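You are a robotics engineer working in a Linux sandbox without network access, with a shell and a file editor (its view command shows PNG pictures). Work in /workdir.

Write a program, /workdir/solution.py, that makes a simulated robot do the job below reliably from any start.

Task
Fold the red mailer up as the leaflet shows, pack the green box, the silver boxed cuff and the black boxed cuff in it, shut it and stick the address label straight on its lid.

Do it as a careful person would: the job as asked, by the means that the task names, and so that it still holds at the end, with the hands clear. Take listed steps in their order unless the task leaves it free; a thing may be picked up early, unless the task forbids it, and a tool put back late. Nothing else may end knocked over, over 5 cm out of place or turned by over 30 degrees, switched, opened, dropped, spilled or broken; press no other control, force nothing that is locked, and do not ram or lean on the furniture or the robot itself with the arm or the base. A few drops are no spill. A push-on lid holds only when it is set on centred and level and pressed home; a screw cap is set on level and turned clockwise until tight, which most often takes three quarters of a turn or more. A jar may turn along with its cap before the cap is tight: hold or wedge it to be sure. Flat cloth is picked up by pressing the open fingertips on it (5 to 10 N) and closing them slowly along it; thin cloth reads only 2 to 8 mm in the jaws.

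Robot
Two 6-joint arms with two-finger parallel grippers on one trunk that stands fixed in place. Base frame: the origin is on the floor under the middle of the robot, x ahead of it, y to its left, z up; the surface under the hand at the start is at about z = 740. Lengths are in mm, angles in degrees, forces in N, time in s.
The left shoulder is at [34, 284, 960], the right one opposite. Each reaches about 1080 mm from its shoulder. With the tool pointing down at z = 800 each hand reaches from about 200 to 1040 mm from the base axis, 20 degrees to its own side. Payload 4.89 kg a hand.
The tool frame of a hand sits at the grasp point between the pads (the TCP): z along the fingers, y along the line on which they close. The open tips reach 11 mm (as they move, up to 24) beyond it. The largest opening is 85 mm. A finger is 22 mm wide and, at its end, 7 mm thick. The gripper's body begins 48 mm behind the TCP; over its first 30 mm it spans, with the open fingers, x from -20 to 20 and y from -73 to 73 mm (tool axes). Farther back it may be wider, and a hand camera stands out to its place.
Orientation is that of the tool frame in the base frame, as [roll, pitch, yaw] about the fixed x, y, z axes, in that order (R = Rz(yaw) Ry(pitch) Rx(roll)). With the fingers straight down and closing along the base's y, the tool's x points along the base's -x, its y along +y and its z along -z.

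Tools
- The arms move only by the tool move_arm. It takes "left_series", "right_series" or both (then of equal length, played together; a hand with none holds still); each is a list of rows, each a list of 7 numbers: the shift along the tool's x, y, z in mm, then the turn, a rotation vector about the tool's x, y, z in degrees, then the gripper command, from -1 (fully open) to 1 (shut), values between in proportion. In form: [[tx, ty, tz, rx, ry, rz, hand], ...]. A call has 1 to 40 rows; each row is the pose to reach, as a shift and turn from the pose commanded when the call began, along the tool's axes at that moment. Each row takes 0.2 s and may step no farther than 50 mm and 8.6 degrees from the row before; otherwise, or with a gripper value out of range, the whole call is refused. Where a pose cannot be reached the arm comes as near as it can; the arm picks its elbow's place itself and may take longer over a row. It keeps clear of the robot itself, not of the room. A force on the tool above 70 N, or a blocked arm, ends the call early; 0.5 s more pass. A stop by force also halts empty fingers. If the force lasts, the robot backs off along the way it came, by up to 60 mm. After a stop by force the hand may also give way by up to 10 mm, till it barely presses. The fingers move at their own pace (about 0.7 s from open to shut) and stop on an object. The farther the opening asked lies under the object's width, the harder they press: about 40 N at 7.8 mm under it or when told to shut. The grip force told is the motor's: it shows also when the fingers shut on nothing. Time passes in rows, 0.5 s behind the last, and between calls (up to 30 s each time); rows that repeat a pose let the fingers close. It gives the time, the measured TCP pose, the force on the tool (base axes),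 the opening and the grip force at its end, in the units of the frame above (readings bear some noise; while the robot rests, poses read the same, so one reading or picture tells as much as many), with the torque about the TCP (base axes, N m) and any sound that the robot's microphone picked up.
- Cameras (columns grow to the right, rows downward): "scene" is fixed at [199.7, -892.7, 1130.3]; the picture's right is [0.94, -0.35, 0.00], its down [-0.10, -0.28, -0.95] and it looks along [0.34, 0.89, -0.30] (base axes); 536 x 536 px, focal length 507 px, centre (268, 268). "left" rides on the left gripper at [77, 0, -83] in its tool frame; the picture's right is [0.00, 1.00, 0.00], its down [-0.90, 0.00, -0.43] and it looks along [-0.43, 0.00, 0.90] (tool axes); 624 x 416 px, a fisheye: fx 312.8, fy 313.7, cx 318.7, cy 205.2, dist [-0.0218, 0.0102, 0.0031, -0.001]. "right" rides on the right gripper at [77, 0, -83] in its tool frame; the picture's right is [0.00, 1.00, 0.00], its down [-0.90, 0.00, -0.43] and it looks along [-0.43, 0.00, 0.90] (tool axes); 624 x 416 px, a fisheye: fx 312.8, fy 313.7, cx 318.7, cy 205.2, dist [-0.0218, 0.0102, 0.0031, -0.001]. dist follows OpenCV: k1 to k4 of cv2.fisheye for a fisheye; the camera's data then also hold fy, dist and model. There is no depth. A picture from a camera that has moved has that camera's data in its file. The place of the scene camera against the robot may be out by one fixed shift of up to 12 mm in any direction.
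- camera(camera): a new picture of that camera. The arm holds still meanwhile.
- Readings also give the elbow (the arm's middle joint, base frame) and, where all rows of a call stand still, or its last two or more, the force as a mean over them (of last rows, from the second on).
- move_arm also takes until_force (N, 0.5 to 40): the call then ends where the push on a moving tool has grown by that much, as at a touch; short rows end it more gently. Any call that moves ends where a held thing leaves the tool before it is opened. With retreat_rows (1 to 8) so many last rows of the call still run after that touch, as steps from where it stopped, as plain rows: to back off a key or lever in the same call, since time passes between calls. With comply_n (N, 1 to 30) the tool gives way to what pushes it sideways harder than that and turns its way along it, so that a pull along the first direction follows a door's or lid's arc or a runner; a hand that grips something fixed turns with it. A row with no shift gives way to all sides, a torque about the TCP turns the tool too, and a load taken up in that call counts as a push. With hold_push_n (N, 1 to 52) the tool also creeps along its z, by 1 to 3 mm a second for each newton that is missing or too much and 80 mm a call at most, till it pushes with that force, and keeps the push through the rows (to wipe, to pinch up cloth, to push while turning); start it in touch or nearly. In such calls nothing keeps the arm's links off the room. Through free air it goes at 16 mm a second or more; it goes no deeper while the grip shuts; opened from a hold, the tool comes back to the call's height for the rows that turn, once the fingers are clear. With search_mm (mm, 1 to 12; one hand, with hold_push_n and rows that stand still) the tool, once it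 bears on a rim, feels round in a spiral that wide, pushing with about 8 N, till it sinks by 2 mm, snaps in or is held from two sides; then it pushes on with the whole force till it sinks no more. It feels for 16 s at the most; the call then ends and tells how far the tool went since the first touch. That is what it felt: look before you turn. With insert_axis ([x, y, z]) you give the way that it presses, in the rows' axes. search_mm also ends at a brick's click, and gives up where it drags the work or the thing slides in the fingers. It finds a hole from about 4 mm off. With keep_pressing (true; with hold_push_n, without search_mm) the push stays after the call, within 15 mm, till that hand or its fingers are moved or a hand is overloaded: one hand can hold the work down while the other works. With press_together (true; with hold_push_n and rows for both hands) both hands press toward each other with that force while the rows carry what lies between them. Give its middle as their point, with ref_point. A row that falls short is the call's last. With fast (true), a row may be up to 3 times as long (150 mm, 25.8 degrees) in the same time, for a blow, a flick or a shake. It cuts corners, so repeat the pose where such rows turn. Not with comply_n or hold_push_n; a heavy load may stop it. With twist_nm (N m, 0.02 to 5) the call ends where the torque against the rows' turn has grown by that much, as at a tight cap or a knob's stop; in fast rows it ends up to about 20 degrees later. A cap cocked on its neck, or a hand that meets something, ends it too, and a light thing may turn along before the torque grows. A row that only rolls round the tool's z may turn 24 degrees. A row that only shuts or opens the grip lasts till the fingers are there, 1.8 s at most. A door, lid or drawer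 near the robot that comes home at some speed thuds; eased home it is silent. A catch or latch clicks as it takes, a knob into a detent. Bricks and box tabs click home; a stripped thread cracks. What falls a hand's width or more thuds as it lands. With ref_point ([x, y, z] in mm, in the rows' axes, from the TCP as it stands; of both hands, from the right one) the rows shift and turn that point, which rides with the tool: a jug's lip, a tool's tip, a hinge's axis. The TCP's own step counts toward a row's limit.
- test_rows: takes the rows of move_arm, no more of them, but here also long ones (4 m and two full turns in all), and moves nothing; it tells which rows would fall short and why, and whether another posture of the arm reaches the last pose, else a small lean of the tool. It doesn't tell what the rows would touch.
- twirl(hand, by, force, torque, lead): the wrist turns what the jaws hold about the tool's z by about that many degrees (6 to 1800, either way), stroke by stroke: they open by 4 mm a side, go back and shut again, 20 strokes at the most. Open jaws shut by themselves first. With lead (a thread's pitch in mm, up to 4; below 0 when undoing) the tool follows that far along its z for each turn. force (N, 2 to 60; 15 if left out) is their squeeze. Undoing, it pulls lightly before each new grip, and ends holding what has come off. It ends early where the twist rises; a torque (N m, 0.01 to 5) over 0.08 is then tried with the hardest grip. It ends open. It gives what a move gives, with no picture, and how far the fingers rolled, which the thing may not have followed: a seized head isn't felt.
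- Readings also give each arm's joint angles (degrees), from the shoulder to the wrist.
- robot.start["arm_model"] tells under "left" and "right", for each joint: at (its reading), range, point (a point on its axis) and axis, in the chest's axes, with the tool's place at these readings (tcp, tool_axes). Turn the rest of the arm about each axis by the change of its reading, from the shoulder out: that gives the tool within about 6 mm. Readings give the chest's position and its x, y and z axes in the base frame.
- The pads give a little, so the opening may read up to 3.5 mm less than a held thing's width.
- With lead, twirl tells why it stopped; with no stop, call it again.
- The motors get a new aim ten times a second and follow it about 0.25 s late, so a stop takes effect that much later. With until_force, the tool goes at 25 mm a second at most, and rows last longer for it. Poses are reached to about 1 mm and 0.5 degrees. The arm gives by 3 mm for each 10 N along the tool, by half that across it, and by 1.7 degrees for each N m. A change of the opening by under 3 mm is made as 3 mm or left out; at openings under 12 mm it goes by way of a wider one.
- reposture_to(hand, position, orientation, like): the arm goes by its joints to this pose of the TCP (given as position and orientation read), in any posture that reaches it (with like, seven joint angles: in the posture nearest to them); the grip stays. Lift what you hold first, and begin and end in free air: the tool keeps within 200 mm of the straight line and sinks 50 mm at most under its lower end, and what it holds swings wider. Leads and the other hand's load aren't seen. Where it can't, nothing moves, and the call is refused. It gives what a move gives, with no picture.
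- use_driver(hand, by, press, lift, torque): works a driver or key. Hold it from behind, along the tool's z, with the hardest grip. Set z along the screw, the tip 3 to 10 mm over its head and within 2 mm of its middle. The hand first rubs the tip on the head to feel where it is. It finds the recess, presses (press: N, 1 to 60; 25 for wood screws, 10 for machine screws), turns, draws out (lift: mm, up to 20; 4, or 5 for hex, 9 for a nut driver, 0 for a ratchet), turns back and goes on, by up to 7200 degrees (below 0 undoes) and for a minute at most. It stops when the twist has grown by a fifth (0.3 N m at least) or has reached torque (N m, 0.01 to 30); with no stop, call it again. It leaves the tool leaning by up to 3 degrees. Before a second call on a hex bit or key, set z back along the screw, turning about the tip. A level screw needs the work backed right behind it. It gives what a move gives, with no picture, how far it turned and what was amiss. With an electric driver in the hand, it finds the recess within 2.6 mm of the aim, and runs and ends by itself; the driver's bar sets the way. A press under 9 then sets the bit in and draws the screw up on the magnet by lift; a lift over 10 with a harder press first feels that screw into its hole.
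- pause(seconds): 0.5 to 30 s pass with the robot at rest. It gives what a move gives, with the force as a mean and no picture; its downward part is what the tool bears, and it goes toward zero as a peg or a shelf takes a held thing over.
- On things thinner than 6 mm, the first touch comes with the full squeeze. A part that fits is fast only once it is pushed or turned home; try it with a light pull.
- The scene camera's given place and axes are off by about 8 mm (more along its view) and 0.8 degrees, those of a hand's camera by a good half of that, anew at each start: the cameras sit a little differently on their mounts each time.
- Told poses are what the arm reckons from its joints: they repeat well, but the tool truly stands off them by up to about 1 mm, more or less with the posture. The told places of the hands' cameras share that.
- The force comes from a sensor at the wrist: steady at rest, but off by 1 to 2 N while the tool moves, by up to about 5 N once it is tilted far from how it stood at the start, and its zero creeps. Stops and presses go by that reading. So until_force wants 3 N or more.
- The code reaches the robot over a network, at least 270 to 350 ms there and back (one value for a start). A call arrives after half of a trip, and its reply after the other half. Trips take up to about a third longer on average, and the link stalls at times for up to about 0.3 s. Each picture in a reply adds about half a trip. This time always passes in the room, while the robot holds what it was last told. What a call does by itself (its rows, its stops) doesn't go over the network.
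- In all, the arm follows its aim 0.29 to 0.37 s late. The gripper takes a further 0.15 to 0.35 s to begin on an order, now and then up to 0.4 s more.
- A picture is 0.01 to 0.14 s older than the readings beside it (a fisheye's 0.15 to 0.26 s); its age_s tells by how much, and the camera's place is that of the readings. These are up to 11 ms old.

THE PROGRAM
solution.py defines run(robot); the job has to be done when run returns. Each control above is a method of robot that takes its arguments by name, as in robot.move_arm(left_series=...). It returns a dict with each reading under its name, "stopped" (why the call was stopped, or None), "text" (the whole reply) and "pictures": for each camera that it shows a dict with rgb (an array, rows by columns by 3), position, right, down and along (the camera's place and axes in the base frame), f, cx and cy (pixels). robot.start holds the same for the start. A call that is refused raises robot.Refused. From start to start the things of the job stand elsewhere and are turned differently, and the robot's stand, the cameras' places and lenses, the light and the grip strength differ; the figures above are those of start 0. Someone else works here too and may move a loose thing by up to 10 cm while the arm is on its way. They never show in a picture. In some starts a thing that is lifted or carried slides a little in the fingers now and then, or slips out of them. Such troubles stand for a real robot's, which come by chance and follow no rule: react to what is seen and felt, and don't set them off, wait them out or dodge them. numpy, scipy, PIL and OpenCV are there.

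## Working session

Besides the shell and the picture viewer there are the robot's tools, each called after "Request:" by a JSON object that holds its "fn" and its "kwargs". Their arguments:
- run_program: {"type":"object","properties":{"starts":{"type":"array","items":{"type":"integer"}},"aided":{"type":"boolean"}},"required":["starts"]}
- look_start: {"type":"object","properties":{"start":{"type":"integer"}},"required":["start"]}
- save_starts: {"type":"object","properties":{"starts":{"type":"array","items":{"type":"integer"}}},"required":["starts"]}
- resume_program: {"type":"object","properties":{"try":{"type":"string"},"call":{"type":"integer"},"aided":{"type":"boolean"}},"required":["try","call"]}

Start 0 reads:
time_s: 0.0
left_position: [655.1, 170.5, 1004.3]
left_orientation: [180.0, 0.0, -179.9]
left_force: [0.0, 0.0, 0.0]
left_ft_torque: [0.0, 0.0, 0.0]
left_finger_gap: 85.1
left_finger_force: 0.1
left_joint angles: [10.8, 21.4, 0.0, 84.8, 106.2, 90.0, 10.8]
left_elbow: [211.0, 383.8, 1356.2]
right_position: [513.9, -295.0, 997.3]
right_orientation: [180.0, -0.1, 180.0]
right_force: [0.0, 0.0, 0.0]
right_ft_torque: [0.0, 0.0, 0.0]
right_finger_gap: 85.1
right_finger_force: 0.1
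right_joint angles: [-1.2, -1.7, 0.0, 113.5, 111.7, 90.0, -1.2]
right_elbow: [48.1, -412.8, 1385.1]
chest position: [-0.1, -0.3, 960.1]
chest axes: [[1.0, 0.0004, 0.0], [-0.0004, 1.0, 0.0], [0.0, 0.0, 1.0]]
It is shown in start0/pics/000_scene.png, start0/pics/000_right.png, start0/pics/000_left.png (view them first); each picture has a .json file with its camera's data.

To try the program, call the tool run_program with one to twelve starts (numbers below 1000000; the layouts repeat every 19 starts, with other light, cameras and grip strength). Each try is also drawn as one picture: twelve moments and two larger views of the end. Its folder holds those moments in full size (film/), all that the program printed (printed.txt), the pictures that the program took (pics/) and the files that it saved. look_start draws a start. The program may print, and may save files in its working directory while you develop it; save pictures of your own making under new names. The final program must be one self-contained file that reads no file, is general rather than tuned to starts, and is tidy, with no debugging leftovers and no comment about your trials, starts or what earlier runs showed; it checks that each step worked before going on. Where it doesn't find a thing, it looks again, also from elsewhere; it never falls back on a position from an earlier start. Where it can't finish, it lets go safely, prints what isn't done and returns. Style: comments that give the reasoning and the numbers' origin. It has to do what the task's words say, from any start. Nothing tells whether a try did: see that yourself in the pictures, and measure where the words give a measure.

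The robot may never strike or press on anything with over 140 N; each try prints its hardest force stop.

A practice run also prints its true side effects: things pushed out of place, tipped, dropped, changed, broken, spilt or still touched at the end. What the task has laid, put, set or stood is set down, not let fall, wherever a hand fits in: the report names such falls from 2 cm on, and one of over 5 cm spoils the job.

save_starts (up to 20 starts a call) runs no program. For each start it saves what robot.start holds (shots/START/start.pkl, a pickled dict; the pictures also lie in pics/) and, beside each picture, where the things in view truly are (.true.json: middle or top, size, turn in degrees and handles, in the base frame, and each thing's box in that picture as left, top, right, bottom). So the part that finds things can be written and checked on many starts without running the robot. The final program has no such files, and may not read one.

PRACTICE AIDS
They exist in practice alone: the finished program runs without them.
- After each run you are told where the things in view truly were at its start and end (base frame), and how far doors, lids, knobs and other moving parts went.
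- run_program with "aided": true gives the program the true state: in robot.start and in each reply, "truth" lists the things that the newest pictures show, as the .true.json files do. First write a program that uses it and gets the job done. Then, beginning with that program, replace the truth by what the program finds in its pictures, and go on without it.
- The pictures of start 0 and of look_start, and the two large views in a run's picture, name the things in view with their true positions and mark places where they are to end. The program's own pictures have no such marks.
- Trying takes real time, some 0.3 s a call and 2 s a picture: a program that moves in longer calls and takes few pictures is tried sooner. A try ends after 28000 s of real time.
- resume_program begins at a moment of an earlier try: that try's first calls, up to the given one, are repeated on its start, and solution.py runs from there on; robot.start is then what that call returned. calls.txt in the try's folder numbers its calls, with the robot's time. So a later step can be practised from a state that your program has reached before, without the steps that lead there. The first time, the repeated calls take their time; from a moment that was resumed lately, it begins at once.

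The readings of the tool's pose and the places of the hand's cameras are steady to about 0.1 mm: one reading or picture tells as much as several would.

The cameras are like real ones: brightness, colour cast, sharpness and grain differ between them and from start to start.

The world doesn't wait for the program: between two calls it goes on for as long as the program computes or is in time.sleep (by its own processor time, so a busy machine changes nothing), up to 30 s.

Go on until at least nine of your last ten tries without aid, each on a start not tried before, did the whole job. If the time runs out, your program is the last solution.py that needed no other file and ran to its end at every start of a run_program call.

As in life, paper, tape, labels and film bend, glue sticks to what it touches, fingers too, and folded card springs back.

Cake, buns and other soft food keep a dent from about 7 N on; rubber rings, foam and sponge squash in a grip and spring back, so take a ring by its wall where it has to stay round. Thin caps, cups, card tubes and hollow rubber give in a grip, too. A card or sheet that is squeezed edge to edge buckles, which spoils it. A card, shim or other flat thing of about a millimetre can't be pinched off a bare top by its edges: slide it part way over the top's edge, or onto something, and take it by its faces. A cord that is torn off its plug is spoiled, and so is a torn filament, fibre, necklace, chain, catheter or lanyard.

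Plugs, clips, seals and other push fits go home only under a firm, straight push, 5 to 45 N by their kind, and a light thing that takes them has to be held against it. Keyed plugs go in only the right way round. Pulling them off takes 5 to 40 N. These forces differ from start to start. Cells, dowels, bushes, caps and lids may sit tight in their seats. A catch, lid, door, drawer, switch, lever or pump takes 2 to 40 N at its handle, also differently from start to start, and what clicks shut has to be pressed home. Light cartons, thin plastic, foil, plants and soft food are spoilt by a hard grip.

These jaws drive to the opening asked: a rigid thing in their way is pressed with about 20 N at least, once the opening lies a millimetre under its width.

```bash
cd /workdir; ls -laR . | head -100; nproc; free -g; python3 --version
```

```text
.:
total 16
drwxr-xr-x  4 agent agent 4096 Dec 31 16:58 .
drwxr-xr-x 22 root  root  4096 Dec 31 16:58 ..
drwxr-xr-x  2 agent agent 4096 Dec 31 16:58 pics
drwxr-xr-x  3 agent agent 4096 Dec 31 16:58 start0

./pics:
total 8
drwxr-xr-x 2 agent agent 4096 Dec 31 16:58 .
drwxr-xr-x 4 agent agent 4096 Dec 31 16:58 ..

./start0:
total 12
drwxr-xr-x 3 agent agent 4096 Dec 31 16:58 .
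drwxr-xr-x 4 agent agent 4096 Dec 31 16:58 ..
drwxr-xr-x 2 agent agent 4096 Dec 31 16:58 pics

./start0/pics:
total 1076
drwxr-xr-x 2 agent agent   4096 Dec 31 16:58 .
drwxr-xr-x 3 agent agent   4096 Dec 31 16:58 ..
-rw-r--r-- 1 agent agent    270 Jan  1  1970 000_left.json
-rw-r--r-- 1 agent agent 340792 Jan  1  1970 000_left.png
-rw-r--r-- 1 agent agent    269 Jan  1  1970 000_right.json
-rw-r--r-- 1 agent agent 358780 Jan  1  1970 000_right.png
-rw-r--r-- 1 agent agent    195 Jan  1  1970 000_scene.json
-rw-r--r-- 1 agent agent 373141 Jan  1  1970 000_scene.png
2
               total        used        free      shared  buff/cache   available
Mem:               3           0           3           0           0           3
Swap:              0           0           0
Python 3.13.15
```

View /workdir/start0/pics/000_scene.png

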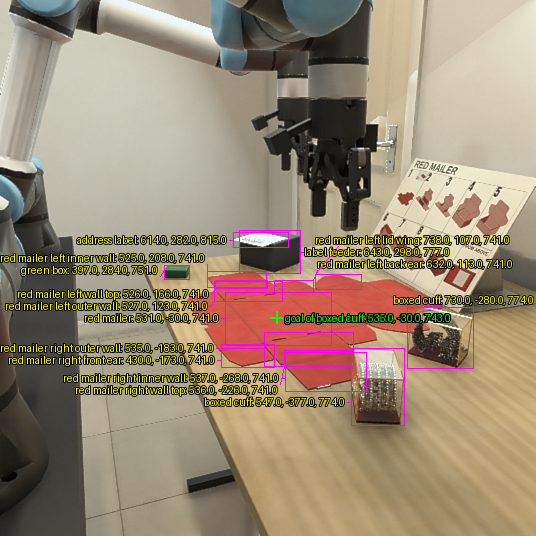

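View /workdir/start0/pics/000_right.png

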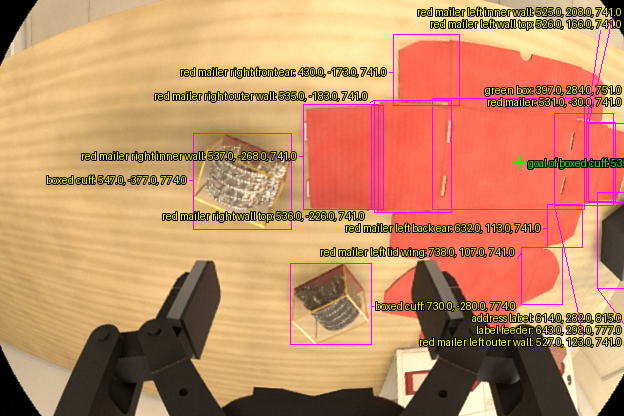

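View /workdir/start0/pics/000_left.png

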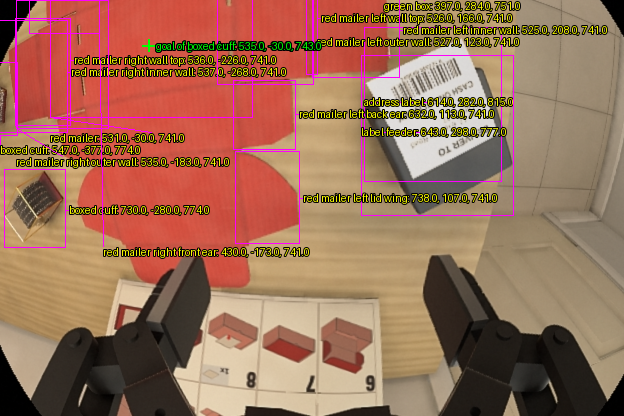

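Request:
{"fn": "save_starts", "kwargs": {"starts": [0,1,2,3,4,5,6,7,8,9,10,11,12,13,14,15,16,17,18]}}

```text
shots/0: start.pkl, pics/000_scene.true.json, pics/000_right.true.json, pics/000_left.true.json
shots/1: start.pkl, pics/000_scene.true.json, pics/000_right.true.json, pics/000_left.true.json
shots/2: start.pkl, pics/000_scene.true.json, pics/000_right.true.json, pics/000_left.true.json
shots/3: start.pkl, pics/000_scene.true.json, pics/000_right.true.json, pics/000_left.true.json
shots/4: start.pkl, pics/000_scene.true.json, pics/000_right.true.json, pics/000_left.true.json
shots/5: start.pkl, pics/000_scene.true.json, pics/000_right.true.json, pics/000_left.true.json
shots/6: start.pkl, pics/000_scene.true.json, pics/000_right.true.json, pics/000_left.true.json
shots/7: start.pkl, pics/000_scene.true.json, pics/000_right.true.json, pics/000_left.true.json
shots/8: start.pkl, pics/000_scene.true.json, pics/000_right.true.json, pics/000_left.true.json
shots/9: start.pkl, pics/000_scene.true.json, pics/000_right.true.json, pics/000_left.true.json
shots/10: start.pkl, pics/000_scene.true.json, pics/000_right.true.json, pics/000_left.true.json
shots/11: start.pkl, pics/000_scene.true.json, pics/000_right.true.json, pics/000_left.true.json
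shots/12: start.pkl, pics/000_scene.true.json, pics/000_right.true.json, pics/000_left.true.json
shots/13: start.pkl, pics/000_scene.true.json, pics/000_right.true.json, pics/000_left.true.json
shots/14: start.pkl, pics/000_scene.true.json, pics/000_right.true.json, pics/000_left.true.json
shots/15: start.pkl, pics/000_scene.true.json, pics/000_right.true.json, pics/000_left.true.json
shots/16: start.pkl, pics/000_scene.true.json, pics/000_right.true.json, pics/000_left.true.json
shots/17: start.pkl, pics/000_scene.true.json, pics/000_right.true.json, pics/000_left.true.json
shots/18: start.pkl, pics/000_scene.true.json, pics/000_right.true.json, pics/000_left.true.json
```

```bash
cd /workdir; cat start0/pics/*.json; pip list 2>/dev/null
```

```text
{"position": [577.7, 169.3, 1086.8], "right": [-0.0015, 1.0, -0.0003], "down": [0.9022, 0.0015, 0.4313], "along": [0.4313, 0.0005, -0.9022], "f": 312.8, "cx": 318.7, "cy": 205.2, "fy": 313.7, "dist": [-0.0218, 0.0102, 0.0031, -0.001], "model": "fisheye", "age_s": 0.187}{"position": [436.5, -295.5, 1080.2], "right": [-0.0011, 1.0, 0.0008], "down": [0.9025, 0.0006, 0.4308], "along": [0.4308, 0.0012, -0.9025], "f": 312.8, "cx": 318.7, "cy": 205.2, "fy": 313.7, "dist": [-0.0218, 0.0102, 0.0031, -0.001], "model": "fisheye", "age_s": 0.21}{"position": [199.7, -892.7, 1130.3], "right": [0.9364, -0.351, 0.0], "down": [-0.1042, -0.278, -0.9549], "along": [0.3352, 0.8942, -0.2968], "f": 507.3, "cx": 268.0, "cy": 268.0, "age_s": 0.062}
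```

```bash
cd /workdir; ls -R shots/0; cat shots/0/pics/000_scene.true.json; echo; python3 -c "
import pickle
s=pickle.load(open('shots/0/start.pkl','rb'))
for k,v in s.items():
    if k!='pictures': print(k,':',v)
for k,v in s['pictures'].items(): print(k,{a:b for a,b in v.items() if a!='rgb'})
"; python3 -c "
import numpy,scipy,cv2,PIL; print(numpy.__version__,scipy.__version__,cv2.__version__,PIL.__version__)
try:
    import matplotlib; print('mpl')
except Exception as e: print(e)
try:
    import mujoco; print('mujoco')
except Exception as e: print(e)
"
```

```text
shots/0:
pics
start.pkl

shots/0/pics:
000_left.json
000_left.png
000_left.true.json
000_right.json
000_right.png
000_right.true.json
000_scene.json
000_scene.png
000_scene.true.json
{"time_s": 0.0, "things": [{"name": "red mailer", "centre": [531.0, -30.0, 741.0], "size": [226.0, 133.0, 3.0], "yaw": -89.0, "tilt": 0, "foot_top_z": [740.0, 743.0], "box": [225, 292, 331, 345]}, {"name": "green box", "centre": [397.0, 284.0, 751.0], "size": [55.0, 40.0, 22.0], "yaw": -23.0, "tilt": 0, "foot_top_z": [740.0, 762.0], "box": [164, 265, 189, 279]}, {"name": "red mailer inside", "top": [535.0, -30.0, 743.0], "size": [182.0, 106.0], "yaw": -89.0}, {"name": "boxed cuff", "centre": [547.0, -377.0, 774.0], "size": [84.0, 58.0, 68.0], "yaw": 65.0, "tilt": 0, "foot_top_z": [740.0, 807.0], "box": [351, 348, 404, 425]}, {"name": "boxed cuff", "centre": [730.0, -280.0, 774.0], "size": [84.0, 58.0, 68.0], "yaw": -57.0, "tilt": 0, "foot_top_z": [740.0, 807.0], "box": [407, 307, 473, 368]}, {"name": "address label", "centre": [614.0, 282.0, 815.0], "size": [100.0, 100.0, 0.0], "yaw": -61.0, "tilt": 0, "foot_top_z": [814.0, 816.0], "box": [233, 232, 288, 247]}, {"name": "red mailer right inner wall", "centre": [537.0, -268.0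, 741.0], "handles": [[538.0, -299.0, 741.0]], "moves": "turns", "axis": [-1.0, -0.03, 0.0], "pivot": [536.0, -229.0, 741.0], "now": 0.0, "shut_open": [90.0, 0.0], "box": [285, 352, 366, 391]}, {"name": "label feeder", "centre": [643.0, 298.0, 777.0], "size": [120.0, 118.0, 75.0], "yaw": -61.0, "tilt": 0, "foot_top_z": [740.0, 815.0], "box": [239, 230, 300, 273]}, {"name": "red mailer right wall top", "centre": [536.0, -226.0, 741.0], "moves": "turns", "axis": [-1.0, -0.03, 0.0], "pivot": [536.0, -222.0, 741.0], "now": 0.0, "shut_open": [90.0, 0.0], "box": [284, 350, 353, 366]}, {"name": "red mailer left back ear", "centre": [632.0, 113.0, 741.0], "handles": [[627.0, 137.0, 741.0]], "moves": "turns", "axis": [1.0, 0.03, 0.0], "pivot": [635.0, 83.0, 741.0], "now": 0.0, "shut_open": [90.0, 0.0], "box": [274, 280, 313, 292]}, {"name": "red mailer right outer wall", "centre": [535.0, -183.0, 741.0], "moves": "turns", "axis": [-1.0, -0.03, 0.0], "pivot": [534.0, -143.0, 741.0], "now": -0.0, "shut_open": [90.0, 0.0], "box": [264, 332, 353, 366]}, {"name": "red mailer left lid wing", "centre": [738.0, 107.0, 741.0], "handles": [[750.0, 140.0, 741.0]], "moves": "turns", "axis": [1.0, 0.03, 0.0], "pivot": [737.0, 78.0, 741.0], "now": 0.0, "shut_open": [90.0, 0.0], "box": [315, 274, 361, 289]}, {"name": "red mailer left wall top", "centre": [526.0, 166.0, 741.0], "moves": "turns", "axis": [1.0, 0.03, 0.0], "pivot": [526.0, 162.0, 741.0], "now": 0.0, "shut_open": [90.0, 0.0], "box": [215, 280, 267, 288]}, {"name": "red mailer left inner wall", "centre": [525.0, 208.0, 741.0], "handles": [[524.0, 239.0, 741.0]], "moves": "turns", "axis": [1.0, 0.03, 0.0], "pivot": [526.0, 169.0, 741.0], "now": 0.0, "shut_open": [90.0, 0.0], "box": [207, 271, 266, 287]}, {"name": "red mailer right front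 ear", "centre": [430.0, -173.0, 741.0], "handles": [[435.0, -197.0, 741.0]], "moves": "turns", "axis": [-1.0, -0.03, 0.0], "pivot": [427.0, -143.0, 741.0], "now": -0.0, "shut_open": [90.0, 0.0], "box": [221, 344, 274, 367]}, {"name": "red mailer left outer wall", "centre": [527.0, 123.0, 741.0], "moves": "turns", "axis": [1.0, 0.03, 0.0], "pivot": [528.0, 83.0, 741.0], "now": -0.0, "shut_open": [90.0, 0.0], "box": [214, 281, 282, 301]}]}
stopped : None
text : time_s: 0.0
left_position: [655.1, 170.5, 1004.3]
left_orientation: [180.0, 0.0, -179.9]
left_force: [0.0, 0.0, 0.0]
left_ft_torque: [0.0, 0.0, 0.0]
left_finger_gap: 85.1
left_finger_force: 0.1
left_joint angles: [10.8, 21.4, 0.0, 84.8, 106.2, 90.0, 10.8]
left_elbow: [211.0, 383.8, 1356.2]
right_position: [513.9, -295.0, 997.3]
right_orientation: [180.0, -0.1, 180.0]
right_force: [0.0, 0.0, 0.0]
right_ft_torque: [0.0, 0.0, 0.0]
right_finger_gap: 85.1
right_finger_force: 0.1
right_joint angles: [-1.2, -1.7, 0.0, 113.5, 111.7, 90.0, -1.2]
right_elbow: [48.1, -412.8, 1385.1]
chest position: [-0.1, -0.3, 960.1]
chest axes: [[1.0, 0.0004, 0.0], [-0.0004, 1.0, 0.0], [0.0, 0.0, 1.0]]
time_s : 0.0
left_position : [655.1, 170.5, 1004.3]
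left_orientation : [180.0, 0.0, -179.9]
left_force : [0.0, 0.0, 0.0]
left_ft_torque : [0.0, 0.0, 0.0]
left_finger_gap : 85.1
left_finger_force : 0.1
left_joint angles : [10.8, 21.4, 0.0, 84.8, 106.2, 90.0, 10.8]
left_elbow : [211.0, 383.8, 1356.2]
right_position : [513.9, -295.0, 997.3]
right_orientation : [180.0, -0.1, 180.0]
right_force : [0.0, 0.0, 0.0]
right_ft_torque : [0.0, 0.0, 0.0]
right_finger_gap : 85.1
right_finger_force : 0.1
right_joint angles : [-1.2, -1.7, 0.0, 113.5, 111.7, 90.0, -1.2]
right_elbow : [48.1, -412.8, 1385.1]
chest position : [-0.1, -0.3, 960.1]
chest axes : [[1.0, 0.0004, 0.0], [-0.0004, 1.0, 0.0], [0.0, 0.0, 1.0]]
arm_model : {'left': {'at': [10.78, 21.4, 0.0, 84.79, 106.18, 89.99, 10.81], 'range': [[-170.0, 170.0], [-95.0, 112.0], [0.0, 0.0], [2.0, 164.0], [-66.0, 273.0], [-170.0, 170.0], [-175.0, 175.0]], 'point': [[60.0, 420.0, 0.0], [34.2, 284.4, 0.0], [34.2, 284.4, 0.0], [211.0, 384.1, 395.7], [580.8, 313.7, 286.4], [557.1, 188.9, 286.4], [655.3, 170.2, 186.3]], 'axis': [[0.0, 0.0, -1.0], [0.1871, 0.9823, 0.0], [0.0, 0.0, 0.0], [0.1871, 0.9823, 0.0], [-0.1871, -0.9823, 0.0], [0.9824, -0.1871, -0.0003], [0.0003, 0.0002, 1.0]], 'slides': [False, False, False, False, False, False, False], 'tcp': [655.2, 170.2, 44.3], 'tool_axes': [[-1.0, -0.0005, 0.0003], [-0.0005, 1.0, -0.0002], [-0.0003, -0.0002, -1.0]]}, 'right': {'at': [-1.2, -1.71, 0.0, 113.48, 111.72, 89.96, -1.21], 'range': [[-170.0, 170.0], [-95.0, 112.0], [0.0, 0.0], [2.0, 164.0], [-66.0, 273.0], [-170.0, 170.0], [-175.0, 175.0]], 'point': [[60.0, -420.0, 0.0], [62.9, -282.0, 0.0], [62.9, -282.0, 0.0], [47.5, -412.7, 424.8], [411.4, -420.4, 279.4], [414.1, -293.4, 279.4], [514.0, -295.4, 179.3]], 'axis': [[0.0, 0.0, 1.0], [0.021, 0.9998, 0.0], [0.0, 0.0, 0.0], [0.021, 0.9998, 0.0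], [-0.021, -0.9998, 0.0], [-0.9998, 0.021, 0.0009], [-0.0009, 0.0007, -1.0]], 'slides': [False, False, False, False, False, False, False], 'tcp': [513.8, -295.3, 37.3], 'tool_axes': [[-1.0, -0.0002, 0.0009], [-0.0002, 1.0, 0.0007], [-0.0009, 0.0007, -1.0]]}}
scene {'position': array([ 199.7, -892.7, 1130.3]), 'right': array([ 0.9364, -0.351 ,  0.    ]), 'down': array([-0.1042, -0.278 , -0.9549]), 'along': array([ 0.3352,  0.8942, -0.2968]), 'f': 507.3, 'cx': 268.0, 'cy': 268.0, 'age_s': 0.062}
right {'position': array([ 436.5, -295.5, 1080.2]), 'right': array([-1.1e-03,  1.0e+00,  8.0e-04]), 'down': array([9.025e-01, 6.000e-04, 4.308e-01]), 'along': array([ 0.4308,  0.0012, -0.9025]), 'f': 312.8, 'cx': 318.7, 'cy': 205.2, 'fy': 313.7, 'dist': array([-0.0218,  0.0102,  0.0031, -0.001 ]), 'model': 'fisheye', 'age_s': 0.21}
left {'position': array([ 577.7,  169.3, 1086.8]), 'right': array([-1.5e-03,  1.0e+00, -3.0e-04]), 'down': array([0.9022, 0.0015, 0.4313]), 'along': array([ 4.313e-01,  5.000e-04, -9.022e-01]), 'f': 312.8, 'cx': 318.7, 'cy': 205.2, 'fy': 313.7, 'dist': array([-0.0218,  0.0102,  0.0031, -0.001 ]), 'model': 'fisheye', 'age_s': 0.187}
2.3.5 1.16.1 4.12.0 12.3.0
No module named 'matplotlib'
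mujoco
```

```bash
cd /workdir; mkdir -p tmp; python3 -c "
import cv2,numpy as np
ims=[cv2.imread(f'shots/{i}/pics/000_scene.png') for i in range(19)]
ims.append(np.zeros_like(ims[0]))
for k in range(2):
    sub=ims[k*10:k*10+10]
    sub+= [np.zeros_like(ims[0])]*2
    rows=[np.hstack(sub[r*4:r*4+4]) for r in range(3)]
    cv2.imwrite(f'tmp/scenes{k}.png',np.vstack(rows))
"
python3 - <<'E'
import json,glob
for i in range(19):
    T={}
    for c in ['scene','left','right']:
        for t in json.load(open(f'/workdir/shots/{i}/pics/000_{c}.true.json'))['things']:
            key=(t['name'],tuple(t.get('centre',t.get('top'))))
            T[key]=t
    print('---',i)
    for k,t in sorted(T.items()):
        if 'moves' in t and i>0: continue
        print('  ',t['name'],t.get('centre',t.get('top')),t.get('size'),t.get('yaw'),t.get('foot_top_z'),t.get('pivot',''),t.get('handles',''),t.get('shut_open',''))
E
```

```text
--- 0
   address label [614.0, 282.0, 815.0] [100.0, 100.0, 0.0] -61.0 [814.0, 816.0]   
   boxed cuff [547.0, -377.0, 774.0] [84.0, 58.0, 68.0] 65.0 [740.0, 807.0]   
   boxed cuff [730.0, -280.0, 774.0] [84.0, 58.0, 68.0] -57.0 [740.0, 807.0]   
   green box [397.0, 284.0, 751.0] [55.0, 40.0, 22.0] -23.0 [740.0, 762.0]   
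   label feeder [643.0, 298.0, 777.0] [120.0, 118.0, 75.0] -61.0 [740.0, 815.0]   
   red mailer [531.0, -30.0, 741.0] [226.0, 133.0, 3.0] -89.0 [740.0, 743.0]   
   red mailer inside [535.0, -30.0, 743.0] [182.0, 106.0] -89.0 None   
   red mailer left back ear [632.0, 113.0, 741.0] None None None [635.0, 83.0, 741.0] [[627.0, 137.0, 741.0]] [90.0, 0.0]
   red mailer left inner wall [525.0, 208.0, 741.0] None None None [526.0, 169.0, 741.0] [[524.0, 239.0, 741.0]] [90.0, 0.0]
   red mailer left lid wing [738.0, 107.0, 741.0] None None None [737.0, 78.0, 741.0] [[750.0, 140.0, 741.0]] [90.0, 0.0]
   red mailer left outer wall [527.0, 123.0, 741.0] None None None [528.0, 83.0, 741.0]  [90.0, 0.0]
   red mailer left wall top [526.0, 166.0, 741.0] None None None [526.0, 162.0, 741.0]  [90.0, 0.0]
   red mailer right front ear [430.0, -173.0, 741.0] None None None [427.0, -143.0, 741.0] [[435.0, -197.0, 741.0]] [90.0, 0.0]
   red mailer right inner wall [537.0, -268.0, 741.0] None None None [536.0, -229.0, 741.0] [[538.0, -299.0, 741.0]] [90.0, 0.0]
   red mailer right outer wall [535.0, -183.0, 741.0] None None None [534.0, -143.0, 741.0]  [90.0, 0.0]
   red mailer right wall top [536.0, -226.0, 741.0] None None None [536.0, -222.0, 741.0]  [90.0, 0.0]
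--- 1
   address label [703.0, 359.0, 815.0] [100.0, 100.0, 0.0] -117.0 [814.0, 816.0]   
   boxed cuff [636.0, -336.0, 774.0] [84.0, 58.0, 68.0] 158.0 [740.0, 807.0]   
   boxed cuff [782.0, -178.0, 774.0] [84.0, 58.0, 68.0] 49.0 [740.0, 807.0]   
   green box [359.0, 463.0, 751.0] [55.0, 40.0, 22.0] -70.0 [740.0, 762.0]   
   label feeder [732.0, 344.0, 777.0] [120.0, 118.0, 75.0] -117.0 [740.0, 815.0]   
   red mailer [424.0, 39.0, 741.0] [226.0, 133.0, 3.0] -77.0 [740.0, 743.0]   
   red mailer inside [428.0, 40.0, 743.0] [182.0, 106.0] -77.0 None   
--- 2
   address label [572.0, 269.0, 815.0] [100.0, 100.0, 0.0] -91.0 [814.0, 816.0]   
   boxed cuff [443.0, -432.0, 774.0] [84.0, 58.0, 68.0] 160.0 [740.0, 807.0]   
   boxed cuff [640.0, -328.0, 774.0] [84.0, 58.0, 68.0] 163.0 [740.0, 807.0]   
   green box [417.0, 234.0, 751.0] [55.0, 40.0, 22.0] 124.0 [740.0, 762.0]   
   label feeder [605.0, 269.0, 777.0] [120.0, 118.0, 75.0] -91.0 [740.0, 815.0]   
   red mailer [436.0, -102.0, 741.0] [226.0, 133.0, 3.0] -70.0 [740.0, 743.0]   
   red mailer inside [440.0, -100.0, 743.0] [182.0, 106.0] -70.0 None   
--- 3
   address label [727.0, 339.0, 815.0] [100.0, 100.0, 0.0] -86.0 [814.0, 816.0]   
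   boxed cuff [536.0, -299.0, 774.0] [84.0, 58.0, 68.0] -179.0 [740.0, 807.0]   
   boxed cuff [692.0, -239.0, 774.0] [84.0, 58.0, 68.0] -17.0 [740.0, 807.0]   
   green box [515.0, 413.0, 751.0] [55.0, 40.0, 22.0] -2.0 [740.0, 762.0]   
   label feeder [760.0, 341.0, 777.0] [120.0, 118.0, 75.0] -86.0 [740.0, 815.0]   
   red mailer [439.0, 45.0, 741.0] [226.0, 133.0, 3.0] -102.0 [740.0, 743.0]   
   red mailer inside [443.0, 45.0, 743.0] [182.0, 106.0] -102.0 None   
--- 4
   address label [649.0, 400.0, 815.0] [100.0, 100.0, 0.0] -108.0 [814.0, 816.0]   
   boxed cuff [599.0, -200.0, 774.0] [84.0, 58.0, 68.0] -14.0 [740.0, 807.0]   
   boxed cuff [664.0, -333.0, 774.0] [84.0, 58.0, 68.0] -27.0 [740.0, 807.0]   
   green box [434.0, 392.0, 751.0] [55.0, 40.0, 22.0] -104.0 [740.0, 762.0]   
   label feeder [680.0, 390.0, 777.0] [120.0, 118.0, 75.0] -108.0 [740.0, 815.0]   
   red mailer [432.0, 6.0, 741.0] [226.0, 133.0, 3.0] -76.0 [740.0, 743.0]   
   red mailer inside [436.0, 7.0, 743.0] [182.0, 106.0] -76.0 None   
--- 5
   address label [763.0, 298.0, 815.0] [100.0, 100.0, 0.0] -88.0 [814.0, 816.0]   
   boxed cuff [587.0, -350.0, 774.0] [84.0, 58.0, 68.0] 19.0 [740.0, 807.0]   
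   boxed cuff [721.0, -211.0, 774.0] [84.0, 58.0, 68.0] 14.0 [740.0, 807.0]   
   green box [587.0, 360.0, 751.0] [55.0, 40.0, 22.0] -177.0 [740.0, 762.0]   
   label feeder [796.0, 299.0, 777.0] [120.0, 118.0, 75.0] -88.0 [740.0, 815.0]   
   red mailer [513.0, 19.0, 741.0] [226.0, 133.0, 3.0] -84.0 [740.0, 743.0]   
   red mailer inside [517.0, 20.0, 743.0] [182.0, 106.0] -84.0 None   
--- 6
   address label [562.0, 357.0, 815.0] [100.0, 100.0, 0.0] -81.0 [814.0, 816.0]   
   boxed cuff [538.0, -266.0, 774.0] [84.0, 58.0, 68.0] -115.0 [740.0, 807.0]   
   boxed cuff [720.0, -99.0, 774.0] [84.0, 58.0, 68.0] -102.0 [740.0, 807.0]   
   green box [358.0, 446.0, 751.0] [55.0, 40.0, 22.0] -142.0 [740.0, 762.0]   
   label feeder [594.0, 362.0, 777.0] [120.0, 118.0, 75.0] -81.0 [740.0, 815.0]   
   red mailer [340.0, 24.0, 741.0] [226.0, 133.0, 3.0] -101.0 [740.0, 743.0]   
   red mailer inside [344.0, 23.0, 743.0] [182.0, 106.0] -101.0 None   
--- 7
   address label [608.0, 394.0, 815.0] [100.0, 100.0, 0.0] -69.0 [814.0, 816.0]   
   boxed cuff [604.0, -258.0, 774.0] [84.0, 58.0, 68.0] 51.0 [740.0, 807.0]   
   boxed cuff [756.0, -280.0, 774.0] [84.0, 58.0, 68.0] 56.0 [740.0, 807.0]   
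   green box [442.0, 461.0, 751.0] [55.0, 40.0, 22.0] -111.0 [740.0, 762.0]   
   label feeder [639.0, 406.0, 777.0] [120.0, 118.0, 75.0] -69.0 [740.0, 815.0]   
   red mailer [484.0, 76.0, 741.0] [226.0, 133.0, 3.0] -85.0 [740.0, 743.0]   
   red mailer inside [488.0, 76.0, 743.0] [182.0, 106.0] -85.0 None   
--- 8
   address label [583.0, 359.0, 815.0] [100.0, 100.0, 0.0] -103.0 [814.0, 816.0]   
   boxed cuff [561.0, -337.0, 774.0] [84.0, 58.0, 68.0] 150.0 [740.0, 807.0]   
   boxed cuff [654.0, -167.0, 774.0] [84.0, 58.0, 68.0] -14.0 [740.0, 807.0]   
   green box [373.0, 382.0, 751.0] [55.0, 40.0, 22.0] 106.0 [740.0, 762.0]   
   label feeder [616.0, 352.0, 777.0] [120.0, 118.0, 75.0] -103.0 [740.0, 815.0]   
   red mailer [398.0, 69.0, 741.0] [226.0, 133.0, 3.0] -110.0 [740.0, 743.0]   
   red mailer inside [401.0, 67.0, 743.0] [182.0, 106.0] -110.0 None   
--- 9
   address label [547.0, 261.0, 815.0] [100.0, 100.0, 0.0] -72.0 [814.0, 816.0]   
   boxed cuff [318.0, -380.0, 774.0] [84.0, 58.0, 68.0] -151.0 [740.0, 807.0]   
   boxed cuff [571.0, -386.0, 774.0] [84.0, 58.0, 68.0] 15.0 [740.0, 807.0]   
   green box [304.0, 323.0, 751.0] [55.0, 40.0, 22.0] -159.0 [740.0, 762.0]   
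   label feeder [579.0, 270.0, 777.0] [120.0, 118.0, 75.0] -72.0 [740.0, 815.0]   
   red mailer [384.0, -27.0, 741.0] [226.0, 133.0, 3.0] -95.0 [740.0, 743.0]   
   red mailer inside [388.0, -28.0, 743.0] [182.0, 106.0] -95.0 None   
--- 10
   address label [588.0, 347.0, 815.0] [100.0, 100.0, 0.0] -97.0 [814.0, 816.0]   
   boxed cuff [404.0, -318.0, 774.0] [84.0, 58.0, 68.0] -76.0 [740.0, 807.0]   
   boxed cuff [677.0, -226.0, 774.0] [84.0, 58.0, 68.0] -75.0 [740.0, 807.0]   
   green box [432.0, 396.0, 751.0] [55.0, 40.0, 22.0] 25.0 [740.0, 762.0]   
   label feeder [621.0, 343.0, 777.0] [120.0, 118.0, 75.0] -97.0 [740.0, 815.0]   
   red mailer [361.0, 38.0, 741.0] [226.0, 133.0, 3.0] -86.0 [740.0, 743.0]   
   red mailer inside [365.0, 38.0, 743.0] [182.0, 106.0] -86.0 None   
--- 11
   address label [692.0, 261.0, 815.0] [100.0, 100.0, 0.0] -74.0 [814.0, 816.0]   
   boxed cuff [596.0, -295.0, 774.0] [84.0, 58.0, 68.0] 2.0 [740.0, 807.0]   
   boxed cuff [716.0, -250.0, 774.0] [84.0, 58.0, 68.0] 167.0 [740.0, 807.0]   
   green box [396.0, 329.0, 751.0] [55.0, 40.0, 22.0] 152.0 [740.0, 762.0]   
   label feeder [724.0, 270.0, 777.0] [120.0, 118.0, 75.0] -74.0 [740.0, 815.0]   
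   red mailer [437.0, -4.0, 741.0] [226.0, 133.0, 3.0] -101.0 [740.0, 743.0]   
   red mailer inside [441.0, -5.0, 743.0] [182.0, 106.0] -101.0 None   
--- 12
   address label [689.0, 390.0, 815.0] [100.0, 100.0, 0.0] -84.0 [814.0, 816.0]   
   boxed cuff [551.0, -240.0, 774.0] [84.0, 58.0, 68.0] 25.0 [740.0, 807.0]   
   boxed cuff [719.0, -143.0, 774.0] [84.0, 58.0, 68.0] -84.0 [740.0, 807.0]   
   green box [483.0, 493.0, 751.0] [55.0, 40.0, 22.0] -173.0 [740.0, 762.0]   
   label feeder [721.0, 394.0, 777.0] [120.0, 118.0, 75.0] -84.0 [740.0, 815.0]   
   red mailer [475.0, 83.0, 741.0] [226.0, 133.0, 3.0] -69.0 [740.0, 743.0]   
   red mailer inside [478.0, 84.0, 743.0] [182.0, 106.0] -69.0 None   
--- 13
   address label [640.0, 377.0, 815.0] [100.0, 100.0, 0.0] -109.0 [814.0, 816.0]   
   boxed cuff [611.0, -147.0, 774.0] [84.0, 58.0, 68.0] -9.0 [740.0, 807.0]   
   boxed cuff [808.0, -237.0, 774.0] [84.0, 58.0, 68.0] -97.0 [740.0, 807.0]   
   green box [406.0, 416.0, 751.0] [55.0, 40.0, 22.0] -115.0 [740.0, 762.0]   
   label feeder [672.0, 366.0, 777.0] [120.0, 118.0, 75.0] -109.0 [740.0, 815.0]   
   red mailer [465.0, 92.0, 741.0] [226.0, 133.0, 3.0] -99.0 [740.0, 743.0]   
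   red mailer inside [469.0, 92.0, 743.0] [182.0, 106.0] -99.0 None   
--- 14
   address label [628.0, 382.0, 815.0] [100.0, 100.0, 0.0] -79.0 [814.0, 816.0]   
   boxed cuff [528.0, -321.0, 774.0] [84.0, 58.0, 68.0] -136.0 [740.0, 807.0]   
   boxed cuff [572.0, -170.0, 774.0] [84.0, 58.0, 68.0] 127.0 [740.0, 807.0]   
   green box [336.0, 371.0, 751.0] [55.0, 40.0, 22.0] -71.0 [740.0, 762.0]   
   label feeder [660.0, 388.0, 777.0] [120.0, 118.0, 75.0] -79.0 [740.0, 815.0]   
   red mailer [434.0, 114.0, 741.0] [226.0, 133.0, 3.0] -101.0 [740.0, 743.0]   
   red mailer inside [438.0, 113.0, 743.0] [182.0, 106.0] -101.0 None   
--- 15
   address label [648.0, 276.0, 815.0] [100.0, 100.0, 0.0] -69.0 [814.0, 816.0]   
   boxed cuff [688.0, -419.0, 774.0] [84.0, 58.0, 68.0] 96.0 [740.0, 807.0]   
   boxed cuff [712.0, -228.0, 774.0] [84.0, 58.0, 68.0] -120.0 [740.0, 807.0]   
   green box [415.0, 380.0, 751.0] [55.0, 40.0, 22.0] -72.0 [740.0, 762.0]   
   label feeder [679.0, 288.0, 777.0] [120.0, 118.0, 75.0] -69.0 [740.0, 815.0]   
   red mailer [425.0, 14.0, 741.0] [226.0, 133.0, 3.0] -80.0 [740.0, 743.0]   
   red mailer inside [429.0, 14.0, 743.0] [182.0, 106.0] -80.0 None   
--- 16
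   address label [749.0, 339.0, 815.0] [100.0, 100.0, 0.0] -126.0 [814.0, 816.0]   
   boxed cuff [610.0, -350.0, 774.0] [84.0, 58.0, 68.0] -69.0 [740.0, 807.0]   
   boxed cuff [827.0, -272.0, 774.0] [84.0, 58.0, 68.0] 99.0 [740.0, 807.0]   
   green box [539.0, 394.0, 751.0] [55.0, 40.0, 22.0] -62.0 [740.0, 762.0]   
   label feeder [776.0, 319.0, 777.0] [120.0, 118.0, 75.0] -126.0 [740.0, 815.0]   
   red mailer [520.0, 25.0, 741.0] [226.0, 133.0, 3.0] -84.0 [740.0, 743.0]   
   red mailer inside [524.0, 25.0, 743.0] [182.0, 106.0] -84.0 None   
--- 17
   address label [663.0, 391.0, 815.0] [100.0, 100.0, 0.0] -80.0 [814.0, 816.0]   
   boxed cuff [600.0, -274.0, 774.0] [84.0, 58.0, 68.0] 5.0 [740.0, 807.0]   
   boxed cuff [627.0, -159.0, 774.0] [84.0, 58.0, 68.0] 122.0 [740.0, 807.0]   
   green box [465.0, 478.0, 751.0] [55.0, 40.0, 22.0] -92.0 [740.0, 762.0]   
   label feeder [695.0, 396.0, 777.0] [120.0, 118.0, 75.0] -80.0 [740.0, 815.0]   
   red mailer [439.0, 121.0, 741.0] [226.0, 133.0, 3.0] -74.0 [740.0, 743.0]   
   red mailer inside [442.0, 122.0, 743.0] [182.0, 106.0] -74.0 None   
--- 18
   address label [548.0, 310.0, 815.0] [100.0, 100.0, 0.0] -88.0 [814.0, 816.0]   
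   boxed cuff [375.0, -322.0, 774.0] [84.0, 58.0, 68.0] -151.0 [740.0, 807.0]   
   boxed cuff [647.0, -252.0, 774.0] [84.0, 58.0, 68.0] -124.0 [740.0, 807.0]   
   green box [335.0, 355.0, 751.0] [55.0, 40.0, 22.0] -29.0 [740.0, 762.0]   
   label feeder [581.0, 312.0, 777.0] [120.0, 118.0, 75.0] -88.0 [740.0, 815.0]   
   red mailer [345.0, -6.0, 741.0] [226.0, 133.0, 3.0] -101.0 [740.0, 743.0]   
   red mailer inside [349.0, -7.0, 743.0] [182.0, 106.0] -101.0 None   
```

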